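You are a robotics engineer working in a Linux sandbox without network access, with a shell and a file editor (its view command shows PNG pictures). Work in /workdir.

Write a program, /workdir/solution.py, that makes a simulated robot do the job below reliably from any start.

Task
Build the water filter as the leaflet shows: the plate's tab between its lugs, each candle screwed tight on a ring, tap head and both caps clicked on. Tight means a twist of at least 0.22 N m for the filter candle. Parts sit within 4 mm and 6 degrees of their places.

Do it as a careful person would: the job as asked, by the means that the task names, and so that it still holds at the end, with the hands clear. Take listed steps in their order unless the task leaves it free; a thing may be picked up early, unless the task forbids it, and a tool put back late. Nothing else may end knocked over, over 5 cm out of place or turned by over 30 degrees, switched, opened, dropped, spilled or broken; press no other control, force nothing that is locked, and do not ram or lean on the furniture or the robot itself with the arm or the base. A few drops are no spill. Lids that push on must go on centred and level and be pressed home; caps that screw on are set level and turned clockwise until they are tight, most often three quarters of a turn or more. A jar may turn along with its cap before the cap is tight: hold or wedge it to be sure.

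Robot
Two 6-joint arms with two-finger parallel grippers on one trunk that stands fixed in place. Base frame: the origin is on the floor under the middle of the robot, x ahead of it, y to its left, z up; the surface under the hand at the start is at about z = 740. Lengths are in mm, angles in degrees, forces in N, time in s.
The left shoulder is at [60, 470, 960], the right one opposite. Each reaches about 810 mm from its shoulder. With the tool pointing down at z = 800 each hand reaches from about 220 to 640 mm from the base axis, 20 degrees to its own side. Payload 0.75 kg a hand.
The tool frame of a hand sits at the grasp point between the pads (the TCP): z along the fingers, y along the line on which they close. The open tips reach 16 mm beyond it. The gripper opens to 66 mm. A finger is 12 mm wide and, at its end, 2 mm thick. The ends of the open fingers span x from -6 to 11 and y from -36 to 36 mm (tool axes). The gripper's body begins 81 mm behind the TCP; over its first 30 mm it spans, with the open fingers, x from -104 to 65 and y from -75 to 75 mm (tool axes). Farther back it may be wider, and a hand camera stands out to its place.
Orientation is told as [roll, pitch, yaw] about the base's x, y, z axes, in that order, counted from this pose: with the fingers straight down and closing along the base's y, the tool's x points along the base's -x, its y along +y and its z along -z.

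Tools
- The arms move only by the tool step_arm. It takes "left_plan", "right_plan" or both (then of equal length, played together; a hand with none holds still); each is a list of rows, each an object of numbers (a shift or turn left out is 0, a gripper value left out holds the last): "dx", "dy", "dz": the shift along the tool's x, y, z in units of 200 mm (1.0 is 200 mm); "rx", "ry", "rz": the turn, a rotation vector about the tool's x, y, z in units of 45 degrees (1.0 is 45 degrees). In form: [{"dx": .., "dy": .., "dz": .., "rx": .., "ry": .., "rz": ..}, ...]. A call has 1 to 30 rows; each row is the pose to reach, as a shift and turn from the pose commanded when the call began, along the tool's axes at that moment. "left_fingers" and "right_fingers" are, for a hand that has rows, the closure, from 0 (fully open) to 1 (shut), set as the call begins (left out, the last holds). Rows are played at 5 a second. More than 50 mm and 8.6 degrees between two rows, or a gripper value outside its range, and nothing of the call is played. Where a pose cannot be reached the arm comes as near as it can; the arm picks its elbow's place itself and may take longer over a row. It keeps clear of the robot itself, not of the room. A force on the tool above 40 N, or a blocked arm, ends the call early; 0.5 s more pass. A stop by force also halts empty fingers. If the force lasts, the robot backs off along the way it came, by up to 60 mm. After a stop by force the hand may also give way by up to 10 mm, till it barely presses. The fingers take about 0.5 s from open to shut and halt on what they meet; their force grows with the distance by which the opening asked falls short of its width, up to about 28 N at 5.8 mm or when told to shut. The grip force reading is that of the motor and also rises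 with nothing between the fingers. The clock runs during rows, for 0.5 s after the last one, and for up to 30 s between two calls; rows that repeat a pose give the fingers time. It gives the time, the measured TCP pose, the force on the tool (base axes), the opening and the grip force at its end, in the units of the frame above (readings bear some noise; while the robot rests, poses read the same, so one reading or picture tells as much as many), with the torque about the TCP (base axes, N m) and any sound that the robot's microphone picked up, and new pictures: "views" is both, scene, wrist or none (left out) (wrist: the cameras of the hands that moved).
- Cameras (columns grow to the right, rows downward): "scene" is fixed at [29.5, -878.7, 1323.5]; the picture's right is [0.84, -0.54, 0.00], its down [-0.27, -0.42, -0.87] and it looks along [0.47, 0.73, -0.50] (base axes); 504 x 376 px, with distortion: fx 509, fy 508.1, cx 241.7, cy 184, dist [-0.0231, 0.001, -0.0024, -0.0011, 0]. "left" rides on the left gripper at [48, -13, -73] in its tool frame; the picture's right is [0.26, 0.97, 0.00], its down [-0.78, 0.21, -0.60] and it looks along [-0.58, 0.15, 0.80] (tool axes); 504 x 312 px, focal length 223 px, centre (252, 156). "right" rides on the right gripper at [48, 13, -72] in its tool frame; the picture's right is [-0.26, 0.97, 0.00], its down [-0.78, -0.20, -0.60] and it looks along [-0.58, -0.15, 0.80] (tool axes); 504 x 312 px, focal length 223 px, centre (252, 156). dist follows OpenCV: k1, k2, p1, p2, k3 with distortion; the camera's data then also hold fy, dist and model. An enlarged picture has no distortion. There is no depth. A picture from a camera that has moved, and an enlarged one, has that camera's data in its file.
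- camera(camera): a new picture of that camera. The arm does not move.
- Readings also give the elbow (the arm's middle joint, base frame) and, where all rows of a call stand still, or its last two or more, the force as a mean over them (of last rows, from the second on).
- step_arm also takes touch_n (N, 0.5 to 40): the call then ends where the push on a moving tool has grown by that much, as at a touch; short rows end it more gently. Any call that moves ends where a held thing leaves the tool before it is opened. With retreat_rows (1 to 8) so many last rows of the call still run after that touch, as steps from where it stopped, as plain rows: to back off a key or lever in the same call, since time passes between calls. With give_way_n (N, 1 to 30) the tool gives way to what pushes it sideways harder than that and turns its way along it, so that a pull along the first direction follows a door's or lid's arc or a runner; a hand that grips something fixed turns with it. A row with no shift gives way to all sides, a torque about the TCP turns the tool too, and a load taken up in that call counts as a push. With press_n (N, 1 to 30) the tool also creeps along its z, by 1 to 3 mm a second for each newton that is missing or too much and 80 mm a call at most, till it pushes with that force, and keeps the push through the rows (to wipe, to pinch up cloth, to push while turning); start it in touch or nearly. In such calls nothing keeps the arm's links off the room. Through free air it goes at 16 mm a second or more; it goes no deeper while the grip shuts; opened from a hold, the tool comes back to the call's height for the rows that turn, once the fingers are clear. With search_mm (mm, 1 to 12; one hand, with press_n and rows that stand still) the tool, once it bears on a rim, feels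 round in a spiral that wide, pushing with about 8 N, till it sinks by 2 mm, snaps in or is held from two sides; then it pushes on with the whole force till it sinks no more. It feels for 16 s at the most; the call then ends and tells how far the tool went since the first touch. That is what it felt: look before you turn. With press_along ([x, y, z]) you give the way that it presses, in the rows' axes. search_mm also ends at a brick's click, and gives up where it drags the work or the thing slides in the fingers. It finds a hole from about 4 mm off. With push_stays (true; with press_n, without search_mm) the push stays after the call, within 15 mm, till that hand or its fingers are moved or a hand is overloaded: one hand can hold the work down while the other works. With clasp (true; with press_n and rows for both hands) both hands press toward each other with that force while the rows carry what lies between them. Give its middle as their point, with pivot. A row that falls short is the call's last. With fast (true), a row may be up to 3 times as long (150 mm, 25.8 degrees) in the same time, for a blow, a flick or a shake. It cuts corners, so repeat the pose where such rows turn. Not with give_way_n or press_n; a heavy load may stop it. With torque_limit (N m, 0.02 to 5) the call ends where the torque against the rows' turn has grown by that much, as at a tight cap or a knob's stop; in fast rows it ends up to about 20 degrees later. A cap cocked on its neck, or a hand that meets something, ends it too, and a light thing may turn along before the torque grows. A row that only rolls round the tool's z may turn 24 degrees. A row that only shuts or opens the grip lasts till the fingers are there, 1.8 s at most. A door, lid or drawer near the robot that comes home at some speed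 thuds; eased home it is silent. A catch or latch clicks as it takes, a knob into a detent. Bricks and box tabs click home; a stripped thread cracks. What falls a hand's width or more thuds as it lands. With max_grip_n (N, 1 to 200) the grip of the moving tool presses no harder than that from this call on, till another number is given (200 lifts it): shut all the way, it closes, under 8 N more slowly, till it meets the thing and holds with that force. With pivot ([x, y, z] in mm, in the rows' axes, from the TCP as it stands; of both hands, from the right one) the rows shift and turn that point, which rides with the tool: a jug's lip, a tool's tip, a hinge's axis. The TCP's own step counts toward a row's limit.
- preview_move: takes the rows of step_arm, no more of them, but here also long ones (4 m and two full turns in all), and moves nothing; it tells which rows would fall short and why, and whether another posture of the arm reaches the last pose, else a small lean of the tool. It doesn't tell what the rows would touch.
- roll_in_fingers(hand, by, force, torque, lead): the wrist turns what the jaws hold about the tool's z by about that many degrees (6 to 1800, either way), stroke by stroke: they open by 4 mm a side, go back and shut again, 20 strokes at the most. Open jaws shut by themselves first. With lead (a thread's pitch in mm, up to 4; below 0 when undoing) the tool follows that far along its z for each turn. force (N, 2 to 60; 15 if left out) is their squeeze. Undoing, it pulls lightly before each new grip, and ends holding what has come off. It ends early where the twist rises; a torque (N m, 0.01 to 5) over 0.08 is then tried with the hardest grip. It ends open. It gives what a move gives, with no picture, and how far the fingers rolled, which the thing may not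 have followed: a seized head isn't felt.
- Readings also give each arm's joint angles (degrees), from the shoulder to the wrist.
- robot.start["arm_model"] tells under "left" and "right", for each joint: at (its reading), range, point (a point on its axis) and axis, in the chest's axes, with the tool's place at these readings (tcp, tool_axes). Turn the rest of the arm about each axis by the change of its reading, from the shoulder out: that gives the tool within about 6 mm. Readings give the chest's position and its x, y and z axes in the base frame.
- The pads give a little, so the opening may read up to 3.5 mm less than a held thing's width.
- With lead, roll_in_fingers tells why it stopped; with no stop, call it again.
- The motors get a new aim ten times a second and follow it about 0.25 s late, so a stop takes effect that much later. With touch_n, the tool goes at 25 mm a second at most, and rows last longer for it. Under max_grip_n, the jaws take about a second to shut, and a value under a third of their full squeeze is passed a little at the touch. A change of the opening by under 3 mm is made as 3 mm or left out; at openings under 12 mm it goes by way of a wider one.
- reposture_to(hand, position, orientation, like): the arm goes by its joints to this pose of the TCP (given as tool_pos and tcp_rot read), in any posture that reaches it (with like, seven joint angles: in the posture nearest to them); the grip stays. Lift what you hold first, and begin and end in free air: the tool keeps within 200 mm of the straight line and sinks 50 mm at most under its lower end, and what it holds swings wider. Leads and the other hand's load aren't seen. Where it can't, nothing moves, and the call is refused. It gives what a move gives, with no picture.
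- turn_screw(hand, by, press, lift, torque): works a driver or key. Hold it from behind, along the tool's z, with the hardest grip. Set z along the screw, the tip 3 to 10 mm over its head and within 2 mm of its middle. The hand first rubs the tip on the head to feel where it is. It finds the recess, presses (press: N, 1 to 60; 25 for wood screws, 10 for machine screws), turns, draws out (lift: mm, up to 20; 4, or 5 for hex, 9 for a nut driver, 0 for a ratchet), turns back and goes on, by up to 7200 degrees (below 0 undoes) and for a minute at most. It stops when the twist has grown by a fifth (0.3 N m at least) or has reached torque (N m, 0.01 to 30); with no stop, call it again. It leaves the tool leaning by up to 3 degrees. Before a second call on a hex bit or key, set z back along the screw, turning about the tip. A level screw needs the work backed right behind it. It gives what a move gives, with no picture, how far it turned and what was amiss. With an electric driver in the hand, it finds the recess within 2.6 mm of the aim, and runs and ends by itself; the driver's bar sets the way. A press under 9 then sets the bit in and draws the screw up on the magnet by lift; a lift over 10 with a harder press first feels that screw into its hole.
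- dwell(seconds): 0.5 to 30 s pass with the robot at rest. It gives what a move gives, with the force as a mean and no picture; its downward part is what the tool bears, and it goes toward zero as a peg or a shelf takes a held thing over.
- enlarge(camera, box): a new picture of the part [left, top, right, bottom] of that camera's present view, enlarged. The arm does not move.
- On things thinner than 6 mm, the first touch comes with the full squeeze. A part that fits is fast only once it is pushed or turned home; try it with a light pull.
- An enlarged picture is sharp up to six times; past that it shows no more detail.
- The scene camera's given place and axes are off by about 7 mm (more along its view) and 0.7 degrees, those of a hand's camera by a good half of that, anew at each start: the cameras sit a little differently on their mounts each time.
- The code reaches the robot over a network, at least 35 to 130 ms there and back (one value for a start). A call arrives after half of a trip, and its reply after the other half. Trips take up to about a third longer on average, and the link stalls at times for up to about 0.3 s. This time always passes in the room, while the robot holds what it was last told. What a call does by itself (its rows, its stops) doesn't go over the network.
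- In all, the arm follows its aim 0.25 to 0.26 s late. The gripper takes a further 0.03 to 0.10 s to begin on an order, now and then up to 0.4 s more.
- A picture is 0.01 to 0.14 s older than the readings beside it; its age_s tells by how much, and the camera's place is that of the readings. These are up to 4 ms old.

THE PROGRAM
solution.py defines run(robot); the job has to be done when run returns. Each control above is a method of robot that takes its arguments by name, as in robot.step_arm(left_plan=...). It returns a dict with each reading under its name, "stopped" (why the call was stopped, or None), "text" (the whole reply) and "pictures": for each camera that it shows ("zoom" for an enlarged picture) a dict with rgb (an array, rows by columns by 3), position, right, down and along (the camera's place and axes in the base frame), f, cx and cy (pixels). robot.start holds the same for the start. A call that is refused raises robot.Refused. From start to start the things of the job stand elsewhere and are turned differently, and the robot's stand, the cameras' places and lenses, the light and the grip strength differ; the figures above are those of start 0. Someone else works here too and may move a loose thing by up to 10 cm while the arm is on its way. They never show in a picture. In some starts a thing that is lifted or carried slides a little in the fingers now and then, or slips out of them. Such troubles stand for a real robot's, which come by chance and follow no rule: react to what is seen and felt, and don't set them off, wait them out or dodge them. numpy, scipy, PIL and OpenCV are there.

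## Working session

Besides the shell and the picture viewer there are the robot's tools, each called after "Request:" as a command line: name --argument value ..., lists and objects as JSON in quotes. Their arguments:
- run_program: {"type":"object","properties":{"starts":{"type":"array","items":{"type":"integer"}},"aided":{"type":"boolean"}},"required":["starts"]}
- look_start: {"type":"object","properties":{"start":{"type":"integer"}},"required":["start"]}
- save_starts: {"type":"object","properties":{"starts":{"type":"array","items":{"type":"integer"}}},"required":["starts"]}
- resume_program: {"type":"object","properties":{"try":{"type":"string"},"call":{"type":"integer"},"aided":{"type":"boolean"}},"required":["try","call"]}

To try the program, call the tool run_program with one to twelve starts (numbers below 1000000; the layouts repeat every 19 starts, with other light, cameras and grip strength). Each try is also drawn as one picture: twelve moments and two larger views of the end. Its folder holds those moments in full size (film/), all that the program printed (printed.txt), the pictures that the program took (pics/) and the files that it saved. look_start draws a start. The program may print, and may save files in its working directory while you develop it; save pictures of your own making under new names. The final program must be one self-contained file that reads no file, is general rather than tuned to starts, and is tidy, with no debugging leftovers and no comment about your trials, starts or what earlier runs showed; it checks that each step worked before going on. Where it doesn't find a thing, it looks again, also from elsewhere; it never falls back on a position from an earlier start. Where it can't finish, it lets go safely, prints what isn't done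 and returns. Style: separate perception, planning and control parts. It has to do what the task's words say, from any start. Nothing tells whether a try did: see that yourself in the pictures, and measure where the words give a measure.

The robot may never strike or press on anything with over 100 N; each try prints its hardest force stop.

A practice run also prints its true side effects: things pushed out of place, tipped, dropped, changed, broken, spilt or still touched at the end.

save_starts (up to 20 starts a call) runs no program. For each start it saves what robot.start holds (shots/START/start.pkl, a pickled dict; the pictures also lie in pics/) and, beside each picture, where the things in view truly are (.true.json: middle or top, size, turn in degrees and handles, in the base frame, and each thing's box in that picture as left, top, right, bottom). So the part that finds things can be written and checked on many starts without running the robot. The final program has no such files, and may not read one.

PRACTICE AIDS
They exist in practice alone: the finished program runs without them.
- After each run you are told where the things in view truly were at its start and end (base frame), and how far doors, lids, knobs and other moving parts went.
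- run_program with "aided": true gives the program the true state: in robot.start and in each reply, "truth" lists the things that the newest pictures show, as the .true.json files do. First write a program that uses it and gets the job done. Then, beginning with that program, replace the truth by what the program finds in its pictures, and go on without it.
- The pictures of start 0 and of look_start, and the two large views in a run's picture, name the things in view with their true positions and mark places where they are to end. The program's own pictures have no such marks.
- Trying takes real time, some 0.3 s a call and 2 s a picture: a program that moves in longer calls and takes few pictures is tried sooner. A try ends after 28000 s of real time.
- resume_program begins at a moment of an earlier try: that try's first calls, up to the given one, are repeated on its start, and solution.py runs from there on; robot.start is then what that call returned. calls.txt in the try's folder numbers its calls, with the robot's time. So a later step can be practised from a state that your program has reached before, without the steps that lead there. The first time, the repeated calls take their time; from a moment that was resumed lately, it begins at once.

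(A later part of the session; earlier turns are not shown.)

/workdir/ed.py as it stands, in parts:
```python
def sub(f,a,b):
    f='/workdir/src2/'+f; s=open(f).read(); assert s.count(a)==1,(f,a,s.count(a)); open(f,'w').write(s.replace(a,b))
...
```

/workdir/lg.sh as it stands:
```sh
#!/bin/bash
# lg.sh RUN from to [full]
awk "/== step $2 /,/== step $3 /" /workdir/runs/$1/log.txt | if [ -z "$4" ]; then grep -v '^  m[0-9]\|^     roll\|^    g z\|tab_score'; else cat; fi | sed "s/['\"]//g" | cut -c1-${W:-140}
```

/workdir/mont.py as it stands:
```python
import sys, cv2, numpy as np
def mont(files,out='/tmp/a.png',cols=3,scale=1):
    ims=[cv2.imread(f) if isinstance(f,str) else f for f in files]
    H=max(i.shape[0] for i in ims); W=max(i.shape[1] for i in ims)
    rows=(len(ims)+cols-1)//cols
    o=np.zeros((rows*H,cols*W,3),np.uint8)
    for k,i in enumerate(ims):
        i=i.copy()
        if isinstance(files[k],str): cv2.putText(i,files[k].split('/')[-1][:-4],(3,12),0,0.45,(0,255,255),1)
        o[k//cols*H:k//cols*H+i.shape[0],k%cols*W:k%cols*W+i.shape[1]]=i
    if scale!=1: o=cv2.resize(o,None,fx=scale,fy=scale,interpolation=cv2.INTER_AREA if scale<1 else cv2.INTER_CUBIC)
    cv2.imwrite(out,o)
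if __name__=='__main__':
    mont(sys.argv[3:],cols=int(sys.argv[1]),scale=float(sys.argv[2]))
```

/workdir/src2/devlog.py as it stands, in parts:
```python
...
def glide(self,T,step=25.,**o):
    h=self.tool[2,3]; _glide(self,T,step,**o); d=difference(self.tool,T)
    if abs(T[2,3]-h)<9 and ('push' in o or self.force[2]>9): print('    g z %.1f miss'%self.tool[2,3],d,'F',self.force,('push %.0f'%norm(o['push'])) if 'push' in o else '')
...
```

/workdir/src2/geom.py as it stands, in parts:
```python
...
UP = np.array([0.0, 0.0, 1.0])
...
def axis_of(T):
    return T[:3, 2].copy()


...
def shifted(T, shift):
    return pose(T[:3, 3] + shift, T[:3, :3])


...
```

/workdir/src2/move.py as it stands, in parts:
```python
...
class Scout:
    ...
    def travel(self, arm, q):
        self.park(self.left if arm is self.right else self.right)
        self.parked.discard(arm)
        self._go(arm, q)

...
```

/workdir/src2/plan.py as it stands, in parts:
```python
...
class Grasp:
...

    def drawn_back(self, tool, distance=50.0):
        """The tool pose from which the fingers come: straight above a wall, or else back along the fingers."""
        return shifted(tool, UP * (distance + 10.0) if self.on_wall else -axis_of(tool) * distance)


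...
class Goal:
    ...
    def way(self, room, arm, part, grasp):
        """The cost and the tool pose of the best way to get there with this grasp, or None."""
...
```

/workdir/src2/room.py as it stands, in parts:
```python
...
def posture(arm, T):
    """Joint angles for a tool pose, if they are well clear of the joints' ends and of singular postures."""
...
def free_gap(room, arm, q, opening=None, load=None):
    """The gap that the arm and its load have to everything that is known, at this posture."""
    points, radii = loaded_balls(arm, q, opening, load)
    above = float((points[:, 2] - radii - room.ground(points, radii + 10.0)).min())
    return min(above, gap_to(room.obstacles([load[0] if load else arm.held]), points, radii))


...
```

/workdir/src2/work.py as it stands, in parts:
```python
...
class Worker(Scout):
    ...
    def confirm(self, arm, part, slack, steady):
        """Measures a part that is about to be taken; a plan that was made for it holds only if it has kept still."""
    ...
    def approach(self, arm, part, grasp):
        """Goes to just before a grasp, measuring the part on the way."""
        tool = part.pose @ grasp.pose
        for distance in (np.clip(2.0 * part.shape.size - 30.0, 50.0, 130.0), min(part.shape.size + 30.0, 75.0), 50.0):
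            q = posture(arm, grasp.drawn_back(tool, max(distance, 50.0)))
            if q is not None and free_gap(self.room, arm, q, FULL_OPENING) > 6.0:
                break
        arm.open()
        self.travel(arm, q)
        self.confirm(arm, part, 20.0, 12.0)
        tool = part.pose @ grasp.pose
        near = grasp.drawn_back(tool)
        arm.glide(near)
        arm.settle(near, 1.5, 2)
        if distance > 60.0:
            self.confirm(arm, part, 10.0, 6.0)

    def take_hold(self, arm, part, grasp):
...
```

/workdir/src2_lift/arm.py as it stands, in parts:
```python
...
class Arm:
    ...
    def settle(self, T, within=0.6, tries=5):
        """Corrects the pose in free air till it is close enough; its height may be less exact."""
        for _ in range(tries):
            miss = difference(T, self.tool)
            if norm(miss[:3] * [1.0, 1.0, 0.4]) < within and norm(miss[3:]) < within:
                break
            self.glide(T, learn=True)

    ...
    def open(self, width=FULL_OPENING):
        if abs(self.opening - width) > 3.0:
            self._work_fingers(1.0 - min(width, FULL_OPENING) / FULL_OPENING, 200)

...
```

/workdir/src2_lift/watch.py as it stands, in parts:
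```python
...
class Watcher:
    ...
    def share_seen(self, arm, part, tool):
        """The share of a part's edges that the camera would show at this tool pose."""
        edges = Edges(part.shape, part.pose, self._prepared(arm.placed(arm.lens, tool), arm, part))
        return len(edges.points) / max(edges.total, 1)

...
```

```bash
cd /workdir; ./lg.sh 037_start6 13 14 1 | head -90
```

```text
== step 13 fitting the barrel call 926 t 160.0
 > review (barrel, [516.3 -154.1 752.4 lean 0.0 yaw 2.8])
  m213 barrel 0.76/0.85 d [ 0.1  0.2  0.2  0.1 -0.  -0. ] 0.1s
  m214 barrel 0.74/0.84 d [-0.1 -0.   0.2  0.   0.   2.5] 0.0s
 < next_transfer (right, 3.2, (wall, 90, 0), True) 1s
 > take_hold (right, barrel, (wall, 90, 0), [516.4 -154.0 752.3 lean 0.1 yaw 2.7], call, 929)
  m215 barrel 0.83/0.50 d [-0.1 -0.2  0.4 -0.  -0.2  0.2] 0.0s
  m216 barrel 0.79/0.36 d [ 0.3  0.5  0.2 -0.1 -0.1  0.3] 0.1s
 < take_hold (open, 0.8) 1s
  m217 hand barrel 0.70/0.35 d [ 3.2 -3.8 -0.9 -1.5 -0.9 -0.9] 0.1s
  m218 hand barrel 0.44/0.27 d [-2.3  5.8 -2.9  1.4  1.1  1.2] 0.1s
  m219 plate 0.50/0.23 d [-0.2  0.1 -0.3  0.   0.  -0. ] 0.1s
 < tab_score 0.00 0s
 < tab_score 0.02 0s
 < tab_score 0.06 0s
  m220 hand barrel 0.49/0.13 d [ 0.8 -6.2 -1.6 -2.2 -0.4 -0.5] 0.1s
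    g z 1075.2 miss [ 0.4  0.5 -1.3  0.1 -0.3 -0. ] F [ 2.8 -0.8  9.4] 
    g z 1074.9 miss [ 0.7  1.1  2.4 -0.  -0.1 -0.2] F [ 8.1 -0.1  9.4] 
    g z 1074.6 miss [ 0.4  1.1  3.1 -0.  -0.1 -0.1] F [ 8.5  0.1 10.5] 
    g z 1073.5 miss [ 0.3  1.6  2.   0.1 -0.1  0. ] F [ 9.8 -0.7 11.4] 
    g z 1071.8 miss [ 0.8  1.3  0.8  0.1 -0.2  0.2] F [ 6.4  1.8 17.5] 
    g z 1071.3 miss [ 0.4  2.   2.8 -0.  -0.6  0.3] F [ 8.8  0.4 14.6] 
    g z 1068.8 miss [ 0.4  2.7  2.8  0.2 -0.7  0.7] F [ 3.6  4.1 19.4] 
    g z 1067.6 miss [-0.1  3.2  4.1  0.3 -0.7  0.8] F [ 3.1  2.  19.5] 
    g z 1067.4 miss [-0.5  3.2  6.4  0.1 -1.   0.7] F [ 3.4  2.1 23.1] 
 < lower 7.8 0s
  m221 hand barrel 0.45/0.13 d [ 0.2 -7.6  0.7 -3.5 -0.2 -0.1] 0.1s
    g z 1073.2 miss [-0.3  0.6  0.7  0.2  0.2  0.1] F [ 9.6 -2.7  9.1] 
    g z 1073.1 miss [ 0.1  0.5  1.6  0.1 -0.   0.1] F [ 9.  -3.  12.3] 
    g z 1073.1 miss [ 0.1  0.5  1.6  0.1 -0.   0.1] F [ 9.6 -0.9 13. ] 
    g z 1073.0 miss [-0.   0.5  2.4  0.  -0.2  0.1] F [ 9.2 -0.3 12.8] 
    g z 1072.5 miss [ 0.4  0.9  4.4 -0.2 -0.6  0.2] F [ 6.1 -1.5 21.3] 
    g z 1072.4 miss [ 0.4  0.9  6.8 -0.3 -0.8  0.2] F [ 1.4  1.4 22. ] 
 < lower 12.8 0s
  m222 hand barrel 0.52/0.14 d [  1.1 -10.2  -1.1  -2.3  -0.5  -2.1] 0.1s
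    g z 1072.5 miss [-0.   0.6  2.1  0.1 -0.2  0.1] F [ 4.   0.3 16.5] 
    g z 1072.4 miss [ 0.1  0.7  4.5 -0.1 -0.5  0.1] F [ 4.3 -0.6 21. ] 
 < lower 12.9 0s
  m223 hand barrel 0.48/0.12 d [-1.2 -6.8 -1.  -3.2  0.6 -0. ] 0.1s
    g z 1073.3 miss [-0.3 -0.2  0.7 -0.1 -0.2 -0.1] F [11.  -3.4 10.2] 
    g z 1073.1 miss [ 0.7 -0.4  1.5 -0.2 -0.5 -0. ] F [-0.5  1.2  9.5] 
    g z 1073.1 miss [ 0.6 -0.3  1.5 -0.2 -0.5 -0. ] F [ 2.2  0.5 11.7] 
    g z 1073.0 miss [ 0.5 -0.3  2.4 -0.2 -0.5 -0. ] F [ 5.1 -0.8 15.9] 
    g z 1072.9 miss [ 1.  -0.4  4.8 -0.2 -0.6 -0. ] F [ 4.1  0.2 19.9] 
    g z 1072.8 miss [ 0.8 -0.2  7.2 -0.3 -1.1 -0. ] F [ 7.2 -2.2 24.1] 
 < lower 13.3 0s
  m224 hand barrel 0.49/0.12 d [-0.4 -7.3 -0.7 -3.4  0.2 -0.1] 0.1s
    g z 1072.8 miss [ 0.3 -0.1  1.3  0.2 -0.1 -0.2] F [ 8.3 -0.7 10.2] 
    g z 1072.6 miss [ 0.1  0.5  2.3 -0.1 -0.4  0.1] F [10.3 -2.8 15.3] 
    g z 1072.3 miss [ 0.6  0.6  4.4 -0.4 -0.9  0. ] F [ 8.3 -0.6 22.2] 
 < lower 12.7 0s
  m225 hand barrel 0.49/0.14 d [  1.8 -10.4  -1.1  -2.3  -0.7  -2.1] 0.1s
    g z 1072.8 miss [-0.1  0.2  2.3 -0.1 -0.1  0. ] F [ 6.7 -1.  18.6] 
    g z 1072.6 miss [-0.1  0.3  4.6 -0.2 -0.6  0. ] F [ 6.  -0.9 22.4] 
 < lower 13.1 0s
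  m226 hand barrel 0.49/0.14 d [  0.6 -11.5  -1.4  -2.9  -0.2  -2.1] 0.1s
    g z 1073.3 miss [-0.  -0.3  0.8 -0.1 -0.1  0. ] F [11.  -1.6 12. ] 
    g z 1073.1 miss [ 0.3 -0.3  1.5 -0.2 -0.5 -0.1] F [ 3.5 -1.3 14.4] 
    g z 1073.0 miss [ 0.2 -0.2  2.4 -0.3 -0.4  0. ] F [ 2.5 -0.4 14.3] 
    g z 1072.9 miss [ 0.4 -0.2  4.8 -0.3 -0.5  0. ] F [ 6.1 -2.2 22.3] 
 < lower 13.4 0s
  m227 hand barrel 0.55/0.15 d [  0.6 -11.8  -2.   -2.8  -0.2  -2.3] 0.1s
    g z 1072.7 miss [-0.5  0.3  2.3 -0.3 -0.6 -0.1] F [ 7.5 -0.2 13.5] 
    g z 1072.4 miss [ 0.7 -0.1  4.4 -0.1 -1.  -0. ] F [ 5.8  1.7 21.7] 
 < lower 12.9 0s
  m228 hand barrel 0.52/0.13 d [-1.1 -7.5 -1.1 -3.5  0.5 -0.1] 0.1s
    g z 1071.2 miss [-0.8  0.8  2.1  0.1 -0.1  0. ] F [ 6.5 -1.7 12.3] 
    g z 1070.7 miss [-1.1  0.7  4.1 -0.1 -0.6  0. ] F [-3.3  2.2 13.6] 
 < lower 11.2 0s
  m229 hand barrel 0.53/0.13 d [-1.9 -8.2 -1.8 -3.8  0.9 -0.1] 0.1s
    g z 1073.2 miss [ 0.8 -0.6  1.6 -0.1 -0.3 -0.2] F [11.2 -2.9 10.9] 
    g z 1073.2 miss [ 0.5 -0.5  1.6 -0.1 -0.3 -0.2] F [10.2 -3.   9.5] 
    g z 1073.0 miss [ 0.3 -0.6  2.3 -0.1 -0.4 -0.2] F [ 7.1 -1.1 16.2] 
    g z 1072.8 miss [ 1.6 -0.5  4.6 -0.3 -0.9 -0. ] F [ 7.3 -3.3 22.1] 
 < lower 13.2 0s
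  m230 hand barrel 0.61/0.13 d [-0.2 -8.5  1.3 -3.8  0.1 -0.2] 0.1s
    g z 1072.4 miss [ 0.2  0.2 -0.1 -0.2 -0.  -0.1] F [10.  -3.6 11. ] 
    g z 1072.3 miss [-0.1  0.3  2.4 -0.3 -0.3  0. ] F [10.7 -0.5 14.3] 
    g z 1072.0 miss [ 0.3  0.4  4.6 -0.4 -0.8 -0. ] F [ 4.4  0.2 20.3] 
 < lower 12.5 0s
  m231 hand barrel 0.57/0.12 d [-0.6 -7.6 -1.2 -3.5  0.3 -0.1] 0.1s
    g z 1073.5 miss [-0.8  0.5  0.9 -0.  -0.2  0. ] F [10.8 -4.1 11.3] 
    g z 1073.3 miss [-0.7  0.7  1.8 -0.2 -0.3 -0.1] F [ 2.5 -0.6  9.8] 
    g z 1073.3 miss [-0.4  0.5  2.3 -0.  -0.2  0. ] F [10.4 -1.3 13.2] 
    g z 1073.0 miss [-0.3  0.3  4.5 -0.1 -0.6  0. ] F [ 6.1  0.2 21.5] 
 < lower 13.5 0s
  m232 hand barrel 0.53/0.16 d [-0.8 -8.4  0.6 -3.8  0.4 -0.2] 0.1s
    g z 1070.7 miss [-0.5 -0.2  1.  -0.1  0.  -0.2] F [ 3.4 -0.2 15.5] 
    g z 1070.4 miss [-0.4 -0.1  3.2 -0.2 -0.3 -0. ] F [ 2.9  1.  19.5] 
 < lower 10.9 0s
```

```bash
cd /workdir; cat src2/find.py | sed -n 1,180p; cat src2/calib.py
```

```text
from parts import *

# =============================================================================
# Perception: telling a part by its edges and colours, and searching pictures for it
# =============================================================================

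PLAIN = 0.13  # the mean of an edge map where there is nothing in particular
TILTED = (8.0, 22.0)  # about how far a wide and a narrow part lean when they hang over the board's edge
TILE = 90.0  # over this width a shape keeps its outline well enough


def likeness(colours, name):
    """How well each colour goes with a name, from 0 to 1, under any of the usual lights."""
    red, green, blue = colours.T
    light, cool, warm = colours.mean(1), (blue - red) / (blue + red + 20.0), (red - green) / (red + green + 20.0)
    if name == "blue":
        return ramp(cool, 0.08, 0.18)
    if name == "red":
        return ramp(warm, 0.12, 0.2)
    if name in ("white", "beige"):
        return ramp(light, *((70.0, 115.0) if name == "white" else (110.0, 160.0))) * ramp(np.abs(cool), 0.28, 0.17)
    if name == "grey":
        return ramp(light, 55.0, 90.0) * ramp(np.abs(cool), 0.17, 0.1)
    return ramp(np.abs(cool), 0.4, 0.22)


def colour_match(shape, T, view):
    """How well the view has the shape's colours where its faces would show."""
    outline = view.project(apply(T, shape.hull))
    low, high = np.maximum(outline.min(0), 0.0), np.minimum(outline.max(0), [view.width, view.height])
    pixels = np.stack(np.meshgrid(*np.linspace(low, high, 26).T), -1).reshape(-1, 2)
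    eye, rays = apply(inverse(T), view.eye), view.rays(pixels) @ T[:3, :3]
    depths, faces = shape.cast(eye, rays)
    shown = (faces >= 0) & view.shows(pixels)
    shown[shown] = view.sees(apply(T, eye + rays[shown] * depths[shown, None]))
    colours, names = view.colours(pixels), np.where(shown, shape.face_colours[faces], "")
    named = [(name, names == name) for name in set(names) - {""}]
    matches = [(likeness(colours[where], name).mean(), min(where.sum(), 30)) for name, where in named]
    return 1.0 if shape.clear or not matches else float(np.average([m[0] for m in matches], weights=[m[1] for m in matches]))


def best_fit(shape, guesses, view, slack, spread, pivot=None, reach=0.0):
    """The best fit within some slack (mm) of any of the guesses; its score counts edges and colours.

    reach (mm) is how far single edges may still be off when the shape as a whole has been slid into place.
    """
    keep = 3 if len(guesses) < 4 else 1
    pixels = float(np.clip(reach * view.f / view.depth(apply(guesses[0], shape.centre)), 6.0, 20.0))
    fits = [fit_shape(shape, T, view, spread, pixels, guess, pivot)
            for guess in guesses for T in slide_search(shape, guess, view, slack, keep) + [guess] * (keep > 1)]
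    for fit in fits:
        fit.score *= min(1.0, 0.2 + colour_match(shape, fit.pose, view))
    return max(fits, key=lambda fit: fit.gain)


def tab_score(T, view):
    """How well the view shows the plate's tab at this pose, which is all that tells one third of a turn from the next."""
    edges = Edges(TAB, T, view, count=300)
    return edge_equations(edges, T, place_of(T), 2.0)[2] / max(edges.total, 1) * colour_match(TAB, T, view)


def find_board(views, near):
    """The pose of the dark rectangle that stands out best in a map of the table round a point."""
    step, band = 2.0, 5
    xs, ys = np.arange(-450.0, 450.0, step), np.arange(-720.0, 720.0, step)
    points = np.stack([*np.meshgrid(near[0] + xs, near[1] + ys, indexing="ij"), np.full((len(xs), len(ys)), BOARD_TOP)], -1)
    dark, weight = np.zeros(points.shape[:2]), np.full(points.shape[:2], 1e-6)
    for view in views:
        pixels = view.project(points)
        colours = view.colours(pixels)
        steep = view.shows(pixels) * (view.depth(points) > 30.0) * np.maximum(unit(view.eye - points)[..., 2], 0.0) ** 4
        dark += steep * ramp(colours.max(-1) + 1.5 * np.ptp(colours, axis=-1), 230.0, 150.0)
        weight += steep
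    dark = np.where(weight > 1e-4, dark / weight, 0.4).astype(np.float32)
    best = -np.inf, None
    for yaw in np.arange(-20.0, 20.0, 0.25):
        middle = len(ys) / 2, len(xs) / 2
        square = cv2.warpAffine(dark, cv2.getRotationMatrix2D(middle, -yaw, 1.0), dark.shape[::-1])
        inner, whole, outer = (cv2.boxFilter(square, -1, (int(BOARD_HALF[1]) + 1 + grow, int(BOARD_HALF[0]) + 1 + grow),
                                             normalize=False, borderType=cv2.BORDER_CONSTANT) for grow in (-2 * band, 0, 2 * band))
        _, score, _, (column, row) = cv2.minMaxLoc(2.0 * whole - inner - outer + 0.05 * whole)
        T = pose([*near[:2], BOARD_TOP], rot_z(yaw)) @ pose([xs[row], ys[column], 0.0])
        best = max(best, (score, T), key=lambda found: found[0])
    return best[1]


@functools.lru_cache(maxsize=4000)
def outline_from(shape, direction):
    return shape.edges(shape.centre + unit(direction) * max(350.0, 3.0 * shape.size), shape.size / 6.0)


class Evidence:
    """A view with its edge maps at several scales."""

    def __init__(self, view):
        self.view, self.maps = view, {}

    def worth(self, points):
        """How well the view shows some points."""
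        depths = self.view.depth(points)
        return float((self.view.shows(self.view.project(points)) * (depths > 60.0) / np.maximum(depths, 300.0)).mean())

    def votes(self, shape, T, offsets, step):
        """For the shape at pose T, shifted by each offset: how much more response its edges have than a plain top."""
        view = self.view
        points, tangents = outline_from(shape, tuple(np.round(7.0 * unit(apply(inverse(T), view.eye) - shape.centre))))
        points, tangents = apply(T, points), tangents @ T[:3, :3].T
        along_edge = view.project(points + 0.05 * tangents) - view.project(points)
        scale = 2.0 ** np.clip(np.round(np.log2(1.4 * norm(place_of(T) - view.eye) / (step * view.f))), -4, 0)
        if scale not in self.maps:
            self.maps[scale] = direction_maps(view, scale)
        maps = self.maps[scale]
        bins = np.round(np.arctan2(along_edge[:, 0], -along_edge[:, 1]) / np.pi * len(maps)).astype(int) % len(maps)
        pixels = view.project(points + offsets[:, None])
        shown = view.shows(pixels)
        u, v = (np.where(shown[..., None], pixels, 0.0) * scale).astype(int).transpose(2, 0, 1)
        return ((maps[bins, v, u] - PLAIN) * shown).sum(1)


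def turns_of(T, step):
    return [T @ pose(R=rot_z(angle)) for angle in np.arange(0.0, 360.0, step)]


def leaning(shape, lean, step):
    return [rest_pose(shape, np.zeros(3), lean, yaw) for yaw in np.arange(0.0, 360.0, step if lean < 180.0 else 360.0)]


class Sweep:
    """Views of the table, in which parts are looked for one after the other."""

    def __init__(self, views, ground):
        self.evidence, self.ground = [Evidence(view) for view in views], ground

    def explain(self, shape, T):
        """Takes a known thing out of the search."""
        for e in [] if shape.clear else self.evidence:
            e.view.hide(apply(T, shape.hull), 2.0)

    def _best_views(self, points, count):
        worths = [e.worth(points) for e in self.evidence]
        return [self.evidence[k] for k in np.argsort(worths)[::-1][:count] if worths[k] > 0.0]

    def candidates(self, shape, rests, middle, half, count=1, step=None, views=5, level=None):
        """The best poses, each after its score, for a shape in one of its rests within a rectangle on the table."""
        step = step or float(np.clip(shape.size / 10.0, 2.5, 8.0))
        spots = np.stack(np.meshgrid(*[np.arange(m - h, m + h, step) for m, h in zip(middle, half)], [0.0]), -1)[:, :, 0]
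        spots[..., 2] = self.ground(spots) if level is None else level
        scores, side = np.zeros((len(rests),) + spots.shape[:2]), int(TILE / step)
        for row in range(0, spots.shape[0], side):
            for column in range(0, spots.shape[1], side):
                tile = spots[row:row + side, column:column + side]
                centre = tile.mean((0, 1))
                offsets = tile.reshape(-1, 3) - centre
                for e in self._best_views(centre + (shape.hull[::7] + offsets[::29, None]).reshape(-1, 3), views):
                    votes = [e.votes(shape, shifted(rest, centre), offsets, step) for rest in rests]
                    scores[:, row:row + side, column:column + side] += np.reshape(votes, (-1,) + tile.shape[:2])
        best, found = scores.max(0), []
        for _ in range(count):
            row, column = np.unravel_index(best.argmax(), best.shape)
            found.append((float(best[row, column]), shifted(rests[scores[:, row, column].argmax()], spots[row, column])))
            best[np.linalg.norm(spots - spots[row, column], axis=2) < 0.6 * shape.size + 6.0] = -np.inf
        return found

    def proposals(self, kind, shape, middle, half, count, thorough):
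        """For each of the likeliest places of a part, the poses that it may have there."""
        upright = [pose()] + ([pose(UP * HOLDERS[kind][1])] if kind in HOLDERS and HOLDERS[kind][1] else [])
        leans = OTHER_RESTS.get(kind, ())
        rests = turns_of(pose(), 90.0) if kind in KEYED else list(upright)
        if leans and (thorough or kind == "candle"):
            rests += leaning(shape, leans[0], 20.0 if shape.size > 40.0 else 40.0)
        for _, T in self.candidates(shape, rests, middle, half, count):
            spot, near = apply(T, shape.centre), (0.3 * min(shape.size, 60.0) + 8.0,) * 2
            groups = [(turns_of(pose(), 8.0) if kind in KEYED else upright, None)]
            groups += [(leaning(shape, lean, 400.0 / shape.size), None) for lean in leans if thorough or lean < 180.0]
            if kind not in KEYED and np.ptp(self.ground(spot + circle(shape.size))) > 1.0:
                groups.append((leaning(shape, TILTED[0] if shape.size > 60.0 else TILTED[1], 30.0), TABLE_TOP))
            found = [self.candidates(shape, rests, spot, near, level=level)[0] for rests, level in groups]
            best = max(score for score, _ in found)
            if best > 0.0:
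                yield [T for score, T in sorted(found, key=lambda f: -f[0]) if score > 0.7 * best]
from fing import *

# =============================================================================
# Perception: calibrating the arms while measuring the parts
# =============================================================================

# An arm's errors: six joint offsets, the shift and the tilt of its base, the shift and the turn of its camera.
ERROR_SPREAD = vec(1, 1, 1, 1.5, 2.5, 3.5, 6, 4, 3, 0.6, 0.6, 2.5, 2.5, 5.5, 0.3, 0.3, 0.3)
SHAPE_ERROR = vec(0.45, 0.45, 0.45, 0.15, 0.15, 0.15)
FINGER_ERROR = vec(0.4, 0.4, 0.4, 0.8, 0.8, 0.8)


def weight_of(fit, error):
    return np.linalg.inv(np.linalg.inv(fit.information) + np.diag(error ** 2))


class Stay:
    """A shape's stay at one place: the pose expected there, its sightings and the pose that fits them all."""

    def __init__(self, shape, T, spread):
        self.middle = pose(shape.centre)
        self.pose = self.expected = T
        self.spread, self.sightings = np.array(spread, float), []


class Calibration:
    """One least-squares problem for the errors of both arms and the poses of all that they have seen."""

    def __init__(self, arms):
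        self.arms, self.stays = list(arms), []
        self.solve()

    def add(self, arm, stay, fit):
        if stay not in self.stays:
            self.stays.append(stay)
        stay.sightings.append((arm, arm.joints, arm.linkage.jacobian(arm.joints), fit.seen, weight_of(fit, SHAPE_ERROR)))
        self.solve()

    def forget(self, arm):
        for stay in self.stays:
            stay.sightings = [sighting for sighting in stay.sightings if sighting[0] is not arm]
        self.solve()

    def _terms(self):
        """Each term of the problem: its unknowns, its Jacobian, its weight and its miss."""
        count = len(ERROR_SPREAD)
        own = {arm: k * count + np.arange(count) for k, arm in enumerate(self.arms)}
        for arm in self.arms:
            yield own[arm], np.eye(count), np.diag(ERROR_SPREAD ** -2.0), arm.errors
            if arm.finger_fit is not None:
                seen = arm.mount @ arm.finger_fit.seen
                jacobian = carried(place_of(seen) - place_of(arm.mount)) @ along(arm.mount)
                yield own[arm][-6:], jacobian, weight_of(arm.finger_fit, FINGER_ERROR), difference(seen, pose())
        for k, stay in enumerate(self.stays):
            unknowns = len(self.arms) * count + 6 * k + np.arange(6)
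            middle = stay.pose @ stay.middle
            yield unknowns, np.eye(6), np.diag(stay.spread ** -2.0), difference(middle, stay.expected @ stay.middle)
            for arm, joints, by_joints, in_camera, weight in stay.sightings:
                tool = arm.linkage.forward(joints)
                seen = tool @ arm.mount @ in_camera
                levers = place_of(seen) - [place_of(tool), arm.linkage.shoulder, place_of(tool @ arm.mount)]
                jacobian = np.hstack([carried(levers[0]) @ by_joints, carried(levers[1])[:, :5],
                                      carried(levers[2]) @ along(tool @ arm.mount), -np.eye(6)])
                miss = difference(seen, middle)
                yield np.r_[own[arm], unknowns], jacobian, weight / np.sqrt(1.0 + miss @ weight @ miss / 12.0), miss

    def solve(self, rounds=3):
        first = len(self.arms) * len(ERROR_SPREAD)
        for _ in range(rounds):
            information, pull = np.zeros((first + 6 * len(self.stays),) * 2), np.zeros(first + 6 * len(self.stays))
            for unknowns, jacobian, weight, miss in self._terms():
                information[np.ix_(unknowns, unknowns)] += jacobian.T @ weight @ jacobian
                pull[unknowns] -= jacobian.T @ weight @ miss
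            step = np.linalg.solve(information, pull)
            for arm, change in zip(self.arms, step[:first].reshape(len(self.arms), -1)):
                arm.correct(arm.errors + change)
            for stay, change in zip(self.stays, step[first:].reshape(-1, 6)):
                stay.pose = nudged(stay.pose, change, place_of(stay.pose @ stay.middle))
```

```bash
cd /workdir; python3 mont.py 2 1.4 runs/037_start6/m217*.jpg runs/037_start6/m218*.jpg runs/037_start6/m220*.jpg runs/037_start6/m227*.jpg; ls runs/037_start6 | head -5; ls runs/037_start6/pics | wc -l
```

```text
calls.txt
ck00_0.pkl
ck01_24.pkl
ck02_42.pkl
ck03_139.pkl
690
```

View /tmp/a.png

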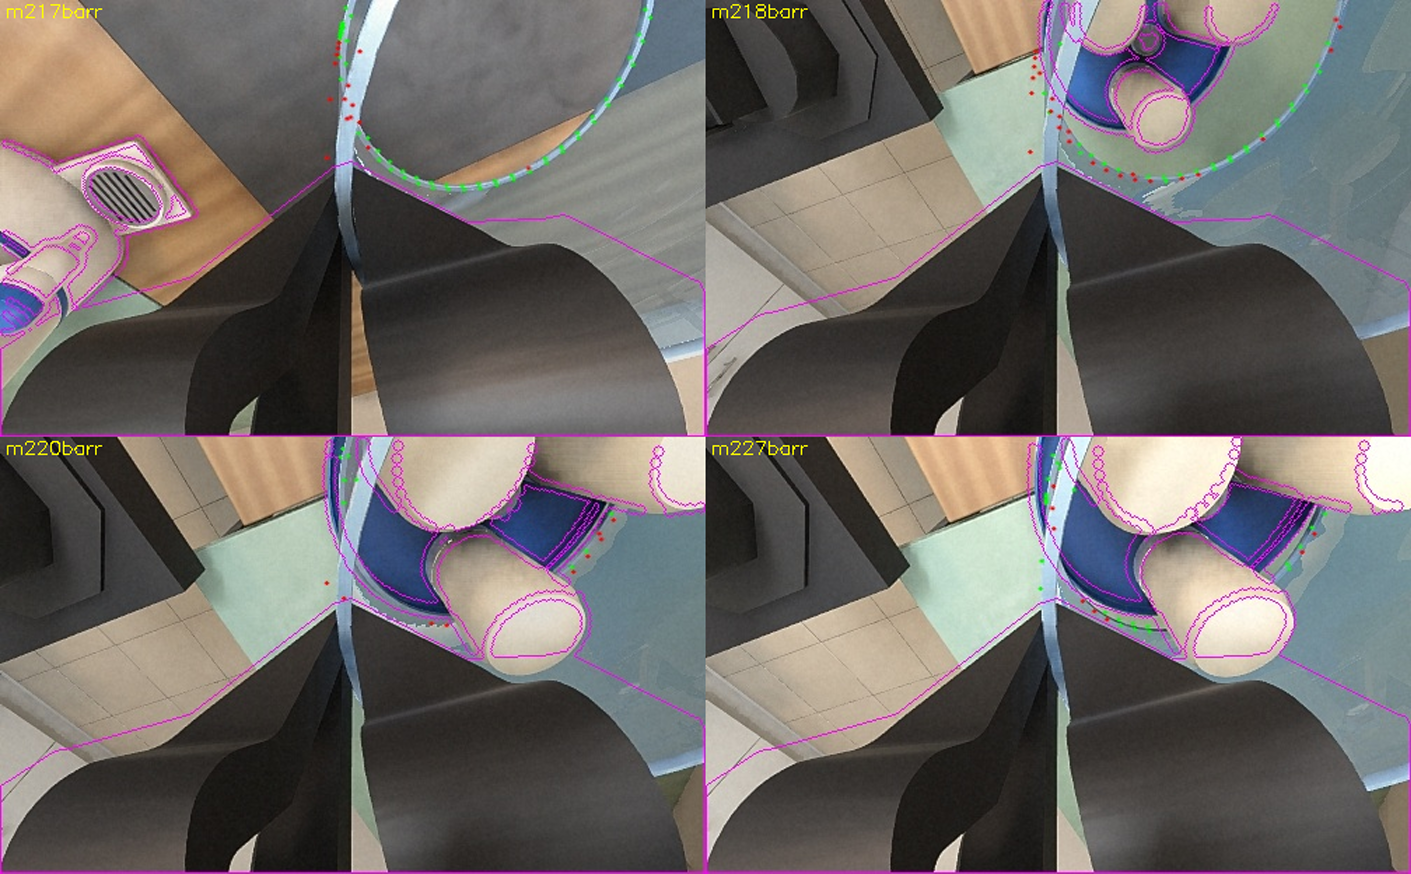

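```bash
cd /workdir; cat ed.py; python3 - <<'EOF'
from ed import *
sub('work.py','''        """Goes to just before a grasp, measuring the part on the way."""
        tool = part.pose @ grasp.pose
        for distance in (np.clip(2.0 * part.shape.size - 30.0, 50.0, 130.0), min(part.shape.size + 30.0, 75.0), 50.0):
            q = posture(arm, grasp.drawn_back(tool, max(distance, 50.0)))
            if q is not None and free_gap(self.room, arm, q, FULL_OPENING) > 6.0:
                break
        arm.open()
        self.travel(arm, q)
        self.confirm(arm, part, 20.0, 12.0)
        tool = part.pose @ grasp.pose
        near = grasp.drawn_back(tool)
        arm.glide(near)
        arm.settle(near, 1.5, 2)
        if distance > 60.0:
            self.confirm(arm, part, 10.0, 6.0)
''','''        """Goes to just before a grasp, measuring the part from afar and from close by where the camera shows it."""
        tool = part.pose @ grasp.pose
        arm.open()
        for distance in (min(2.0 * part.shape.size - 30.0, 130.0), min(part.shape.size + 20.0, 75.0)):
            q = posture(arm, shifted(tool, -axis_of(tool) * distance))
            if distance > 60.0 and q is not None and free_gap(self.room, arm, q) > 6.0:
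                self.travel(arm, q)
                self.confirm(arm, part, 20.0, 12.0)
                break
        self.travel(arm, posture(arm, grasp.drawn_back(part.pose @ grasp.pose)))
        if self.watcher.share_seen(arm, part, arm.tool) > 0.25:
            self.confirm(arm, part, 20.0, 12.0)
        arm.settle(grasp.drawn_back(part.pose @ grasp.pose), 1.5, 3)
''')
sub('plan.py','''    def drawn_back(self, tool, distance=50.0):
        """The tool pose from which the fingers come: straight above a wall, or else back along the fingers."""
        return shifted(tool, UP * (distance + 10.0) if self.on_wall else -axis_of(tool) * distance)''','''    def drawn_back(self, tool):
        """The tool pose from which the fingers come: straight above a wall, or else back along the fingers."""
        return shifted(tool, UP * 60.0 if self.on_wall else -axis_of(tool) * 50.0)''')
EOF
grep -n "drawn_back" src2/*.py; cat src2/geom.py src2/kin.py src2/fing.py
```

```text
def sub(f,a,b):
    f='/workdir/src2/'+f; s=open(f).read(); assert s.count(a)==1,(f,a,s.count(a)); open(f,'w').write(s.replace(a,b))
def stub(resume=None,last=99):
    open('/workdir/solution.py','w').write(f"import sys; sys.path[:0]=['/workdir/src2','/workdir']\nimport devlog\ndef run(robot): devlog.runner(robot,{resume!r},{last})\n")
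src2/plan.py:19:    def drawn_back(self, tool):
src2/plan.py:72:    postures = [posture(arm, X) for X in (tool, shifted(tool, UP * rise), grasp.drawn_back(tool))]
src2/work.py:63:        self.travel(arm, posture(arm, grasp.drawn_back(part.pose @ grasp.pose)))
src2/work.py:66:        arm.settle(grasp.drawn_back(part.pose @ grasp.pose), 1.5, 3)
src2/work.py:122:        arm.glide(arm.grasp.drawn_back(arm.tool), step=10.0)
"""Builds the gravity water filter shown on the leaflet."""

import contextlib
import functools
import itertools

import cv2
import numpy as np
from scipy.spatial.transform import Rotation

# =============================================================================
# Geometry. Lengths are in mm, angles in degrees, poses are 4x4 matrices.
# =============================================================================

UP = np.array([0.0, 0.0, 1.0])
FINGERS_DOWN = np.diag([-1.0, 1.0, -1.0])


class Setback(Exception):
    """A step went wrong in a way that a new look and a new try may mend."""


def vec(*values):
    return np.array(values, float)


def unit(v):
    v = np.asarray(v, float)
    return v / np.maximum(np.linalg.norm(v, axis=-1, keepdims=True), 1e-9)


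def norm(v):
    return float(np.linalg.norm(v))


def wrap(angle):
    return (angle + 180.0) % 360.0 - 180.0


def ramp(values, zero, one):
    return np.clip((values - zero) / (one - zero), 0.0, 1.0)


def heading(v):
    return float(np.degrees(np.arctan2(v[1], v[0])))


def bearing(angle):
    return vec(np.cos(np.radians(angle)), np.sin(np.radians(angle)), 0.0)


def rot(rotation_vector):
    return cv2.Rodrigues(np.radians(np.asarray(rotation_vector, float)))[0]


def rot_x(angle):
    return rot([angle, 0.0, 0.0])


def rot_y(angle):
    return rot([0.0, angle, 0.0])


def rot_z(angle):
    return rot([0.0, 0.0, angle])


def rot_log(R):
    if np.trace(R) > 0.0:
        axis = vec(R[2, 1] - R[1, 2], R[0, 2] - R[2, 0], R[1, 0] - R[0, 1])
        return np.degrees(np.arctan2(norm(axis), np.trace(R) - 1.0)) * unit(axis)
    return np.degrees(Rotation.from_matrix(R).as_rotvec())


def angle_between(a, b):
    return float(np.degrees(np.arccos(np.clip(unit(a) @ unit(b), -1.0, 1.0))))


def rot_between(a, b):
    """The smallest rotation that takes direction a to direction b."""
    return rot(unit(np.cross(a, b)) * angle_between(a, b))


def pose(position=(0.0, 0.0, 0.0), R=None):
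    T = np.eye(4)
    T[:3, 3] = position
    if R is not None:
        T[:3, :3] = R
    return T


def inverse(T):
    return pose(-T[:3, :3].T @ T[:3, 3], T[:3, :3].T)


def apply(T, points):
    return np.asarray(points, float) @ T[:3, :3].T + T[:3, 3]


def place_of(T):
    return T[:3, 3].copy()


def axis_of(T):
    return T[:3, 2].copy()


def yaw_of(T):
    return heading(T[:3, 0])


def shifted(T, shift):
    return pose(T[:3, 3] + shift, T[:3, :3])


def turned(T, R, about):
    """Pose T after the rotation R about a point."""
    return pose(about + R @ (T[:3, 3] - about), R @ T[:3, :3])


def nudged(T, step, about):
    """Pose T after a shift and a turn about a point, both along the base axes."""
    return shifted(turned(T, rot(step[3:]), about), step[:3])


def slid(T, like):
    """Pose T after the level shift and the turn about the vertical that bring it nearest to another."""
    R = like[:3, :3] @ T[:3, :3].T
    return pose([*like[:2, 3], T[2, 3]], rot_z(heading([R[0, 0] + R[1, 1], R[1, 0] - R[0, 1]])) @ T[:3, :3])


def carried(lever):
    """The matrix that carries a small shift and turn over to a point at the end of a lever."""
    M = np.eye(6)
    M[:3, 3:] = np.radians(np.cross(np.eye(3), lever).T)
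    return M


def along(T):
    """The matrix that takes a small shift and turn from the axes of a pose to those of the base."""
    return np.kron(np.eye(2), T[:3, :3])


def stiffness_along(T, spread):
    """The information matrix, along the base axes, of a spread that is given along the axes of a pose."""
    return along(T) @ np.diag(np.asarray(spread, float) ** -2.0) @ along(T).T


def difference(A, B):
    """The shift and the turn, along the base axes, that take pose B to pose A."""
    return np.r_[A[:3, 3] - B[:3, 3], rot_log(A[:3, :3] @ B[:3, :3].T)]


def between(A, B, step, turn):
    """Even steps from pose A, which is left out, to pose B."""
    d = difference(B, A)
    count = int(max(norm(d[:3]) / step, norm(d[3:]) / turn)) + 1
    return [pose(A[:3, 3] + d[:3] * k / count, rot(d[3:] * k / count) @ A[:3, :3]) for k in range(1, count)] + [B]


def tool_axes(azimuth, tilt=0.0):
    """Fingers that lean from straight down towards the azimuth and close level."""
    return rot_z(azimuth) @ rot_y(-tilt) @ FINGERS_DOWN


def circle(radius, z=0.0, count=24):
    a = np.arange(count) * 2.0 * np.pi / count
    return np.c_[radius * np.cos(a), radius * np.sin(a), np.full(count, z)]
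from geom import *

TOOL_IN_WRIST = np.array([[0.0, 0.0, 1.0], [0.0, 1.0, 0.0], [-1.0, 0.0, 0.0]])
JOINTS = [0, 1, 3, 4, 5, 6]


class Linkage:
    """Forward and inverse kinematics of one arm, sized from the robot's arm model.

    The joints are waist, shoulder, elbow, forearm twist, wrist bend and wrist roll, as they are read.
    offsets and base tell how the true arm differs from its readings.
    """

    def __init__(self, model, chest):
        points = np.array(model["point"], float)
        self.mirror = float(np.sign(model["axis"][0][2]))
        self.shoulder = points[1] + chest
        self.limits = np.array(model["range"], float)[JOINTS]
        upper = points[3] - points[1]
        self.upper, self.fore = norm(upper), norm(points[5] - points[3])
        self.hand = norm(np.array(model["tcp"]) - points[5])
        ahead = upper @ bearing(self.mirror * model["at"][0])
        self.crook = np.degrees(np.arctan2(ahead, upper[2])) - model["at"][1]
        self.offsets, self.base = np.zeros(6), pose(self.shoulder)

    def chain(self, q):
        """The elbow, the wrist and the tool's pose at these joint angles."""
        q = q + self.offsets
        waist = self.base[:3, :3] @ rot_z(self.mirror * q[0])
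        elbow = self.base[:3, 3] + waist @ rot_y(q[1] + self.crook)[:, 2] * self.upper
        R = waist @ rot_y(q[1] + q[2] - 90.0)
        wrist = elbow + R[:, 0] * self.fore
        R = R @ rot_x(self.mirror * q[3]) @ rot_y(q[4]) @ rot_x(self.mirror * q[5])
        return elbow, wrist, pose(wrist + R[:, 0] * self.hand, R @ TOOL_IN_WRIST)

    def forward(self, q):
        return self.chain(q)[2]

    def jacobian(self, q):
        """The TCP's shift and the tool's turn for a degree of each joint."""
        T = self.forward(q)
        return np.array([difference(self.forward(q + step), T) for step in np.eye(6) * 0.01]).T / 0.01

    def inverse(self, T):
        """Joint angles with the elbow up and the wrist bent down; None if the arm is too short."""
        T = inverse(self.base) @ T
        to_wrist = T[:3, 3] - T[:3, 2] * self.hand
        span = norm(to_wrist)
        if not abs(self.upper - self.fore) + 1.0 < span < self.upper + self.fore:
            return None
        slant = np.degrees(np.arctan2(norm(to_wrist[:2]), to_wrist[2]))
        at_shoulder = np.degrees(np.arccos((self.upper ** 2 + span ** 2 - self.fore ** 2) / (2 * self.upper * span)))
        at_wrist = np.degrees(np.arccos((self.fore ** 2 + span ** 2 - self.upper ** 2) / (2 * self.fore * span)))
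        waist, lift = heading(to_wrist), slant - at_shoulder - self.crook
        W = (rot_z(waist) @ rot_y(slant + at_wrist - 90.0)).T @ T[:3, :3] @ TOOL_IN_WRIST.T
        twist, bend, roll = np.degrees([np.arctan2(W[1, 0], -W[2, 0]), np.arccos(np.clip(W[0, 0], -1, 1)),
                                        np.arctan2(W[0, 1], W[0, 2])])
        m = self.mirror
        return vec(m * waist, lift, slant + at_wrist - lift, m * twist, bend, m * roll) - self.offsets

    def levers(self, q):
        """How far (m) the elbow lies out from the shoulder, the wrist from the elbow and the TCP from the wrist."""
        elbow, wrist, tool = self.chain(q)
        return np.diff([self.shoulder, elbow, wrist, place_of(tool)], axis=0) @ bearing(self.mirror * q[0]) / 1000.0
from shapes import *


class Fingers:
    """The outline of a gripper's two fingers as its own camera sees them, in the tool frame."""

    centre, size = vec(0.0, 0.0, 0.0), 45.0
    OUTLINE = [((-1.2, 0.0, 16.4), (-21.1, 5.4, -40.0), 20), ((-1.2, 0.0, 16.4), (8.9, 0.0, 16.4), 8),
               ((8.9, 1.2, 16.4), (17.4, 18.6, -25.0), 20)]
    SECTIONS = [(16.4, -1.2, 8.9, 0.0, 1.8), (-31.0, -17.5, 18.7, 1.0, 21.5), (-44.0, -22.0, 28.5, 1.5, 26.0),
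                (-54.0, -24.0, 31.5, 1.5, 27.0), (-64.0, -22.0, 27.0, 1.5, 25.0)]

    def __init__(self, opening):
        self.opening = opening

    def _placed(self, points, side):
        return (np.asarray(points, float) + [0.0, self.opening / 2, 0.0]) * [1.0, side, 1.0]

    def edges(self, eye, spacing):
        points, tangents = [], []
        for side in (-1.0, 1.0):
            for start, end, count in self.OUTLINE:
                a, b = self._placed([start, end], side)
                points.append(a + (b - a) * (np.arange(1, count + 1) / (count + 1))[:, None])
                tangents.append(np.tile(unit(b - a), (count, 1)))
        return np.vstack(points), np.vstack(tangents)

    def pieces(self):
        """Convex pieces that together hold both fingers."""
        cuts = [[(x, y, z) for x in (x0, x1) for y in (y0, y1)] for z, x0, x1, y0, y1 in self.SECTIONS]
        return [self._placed(a + b, side) for side in (-1.0, 1.0) for a, b in zip(cuts, cuts[1:])]


def sight_fingers(view, opening):
    """The fit of the fingers in a view whose pose is in the tool frame; None if they don't show."""
    fingers = Fingers(opening)
    stiffness = stiffness_along(view.pose, [3.0, 3.0, 8.0, 0.25, 0.25, 0.25])
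    fits = [fit_shape(fingers, guess, view, stiffness, reach=16, prior=pose())
            for depth in (-14.0, -7.0, 0.0, 7.0, 14.0) for guess in slide_search(fingers, pose(view.pose[:3, 2] * depth), view, 12, 2)]
    best = max(fits, key=lambda fit: fit.score)
    return best if best.score > 0.5 else None
```

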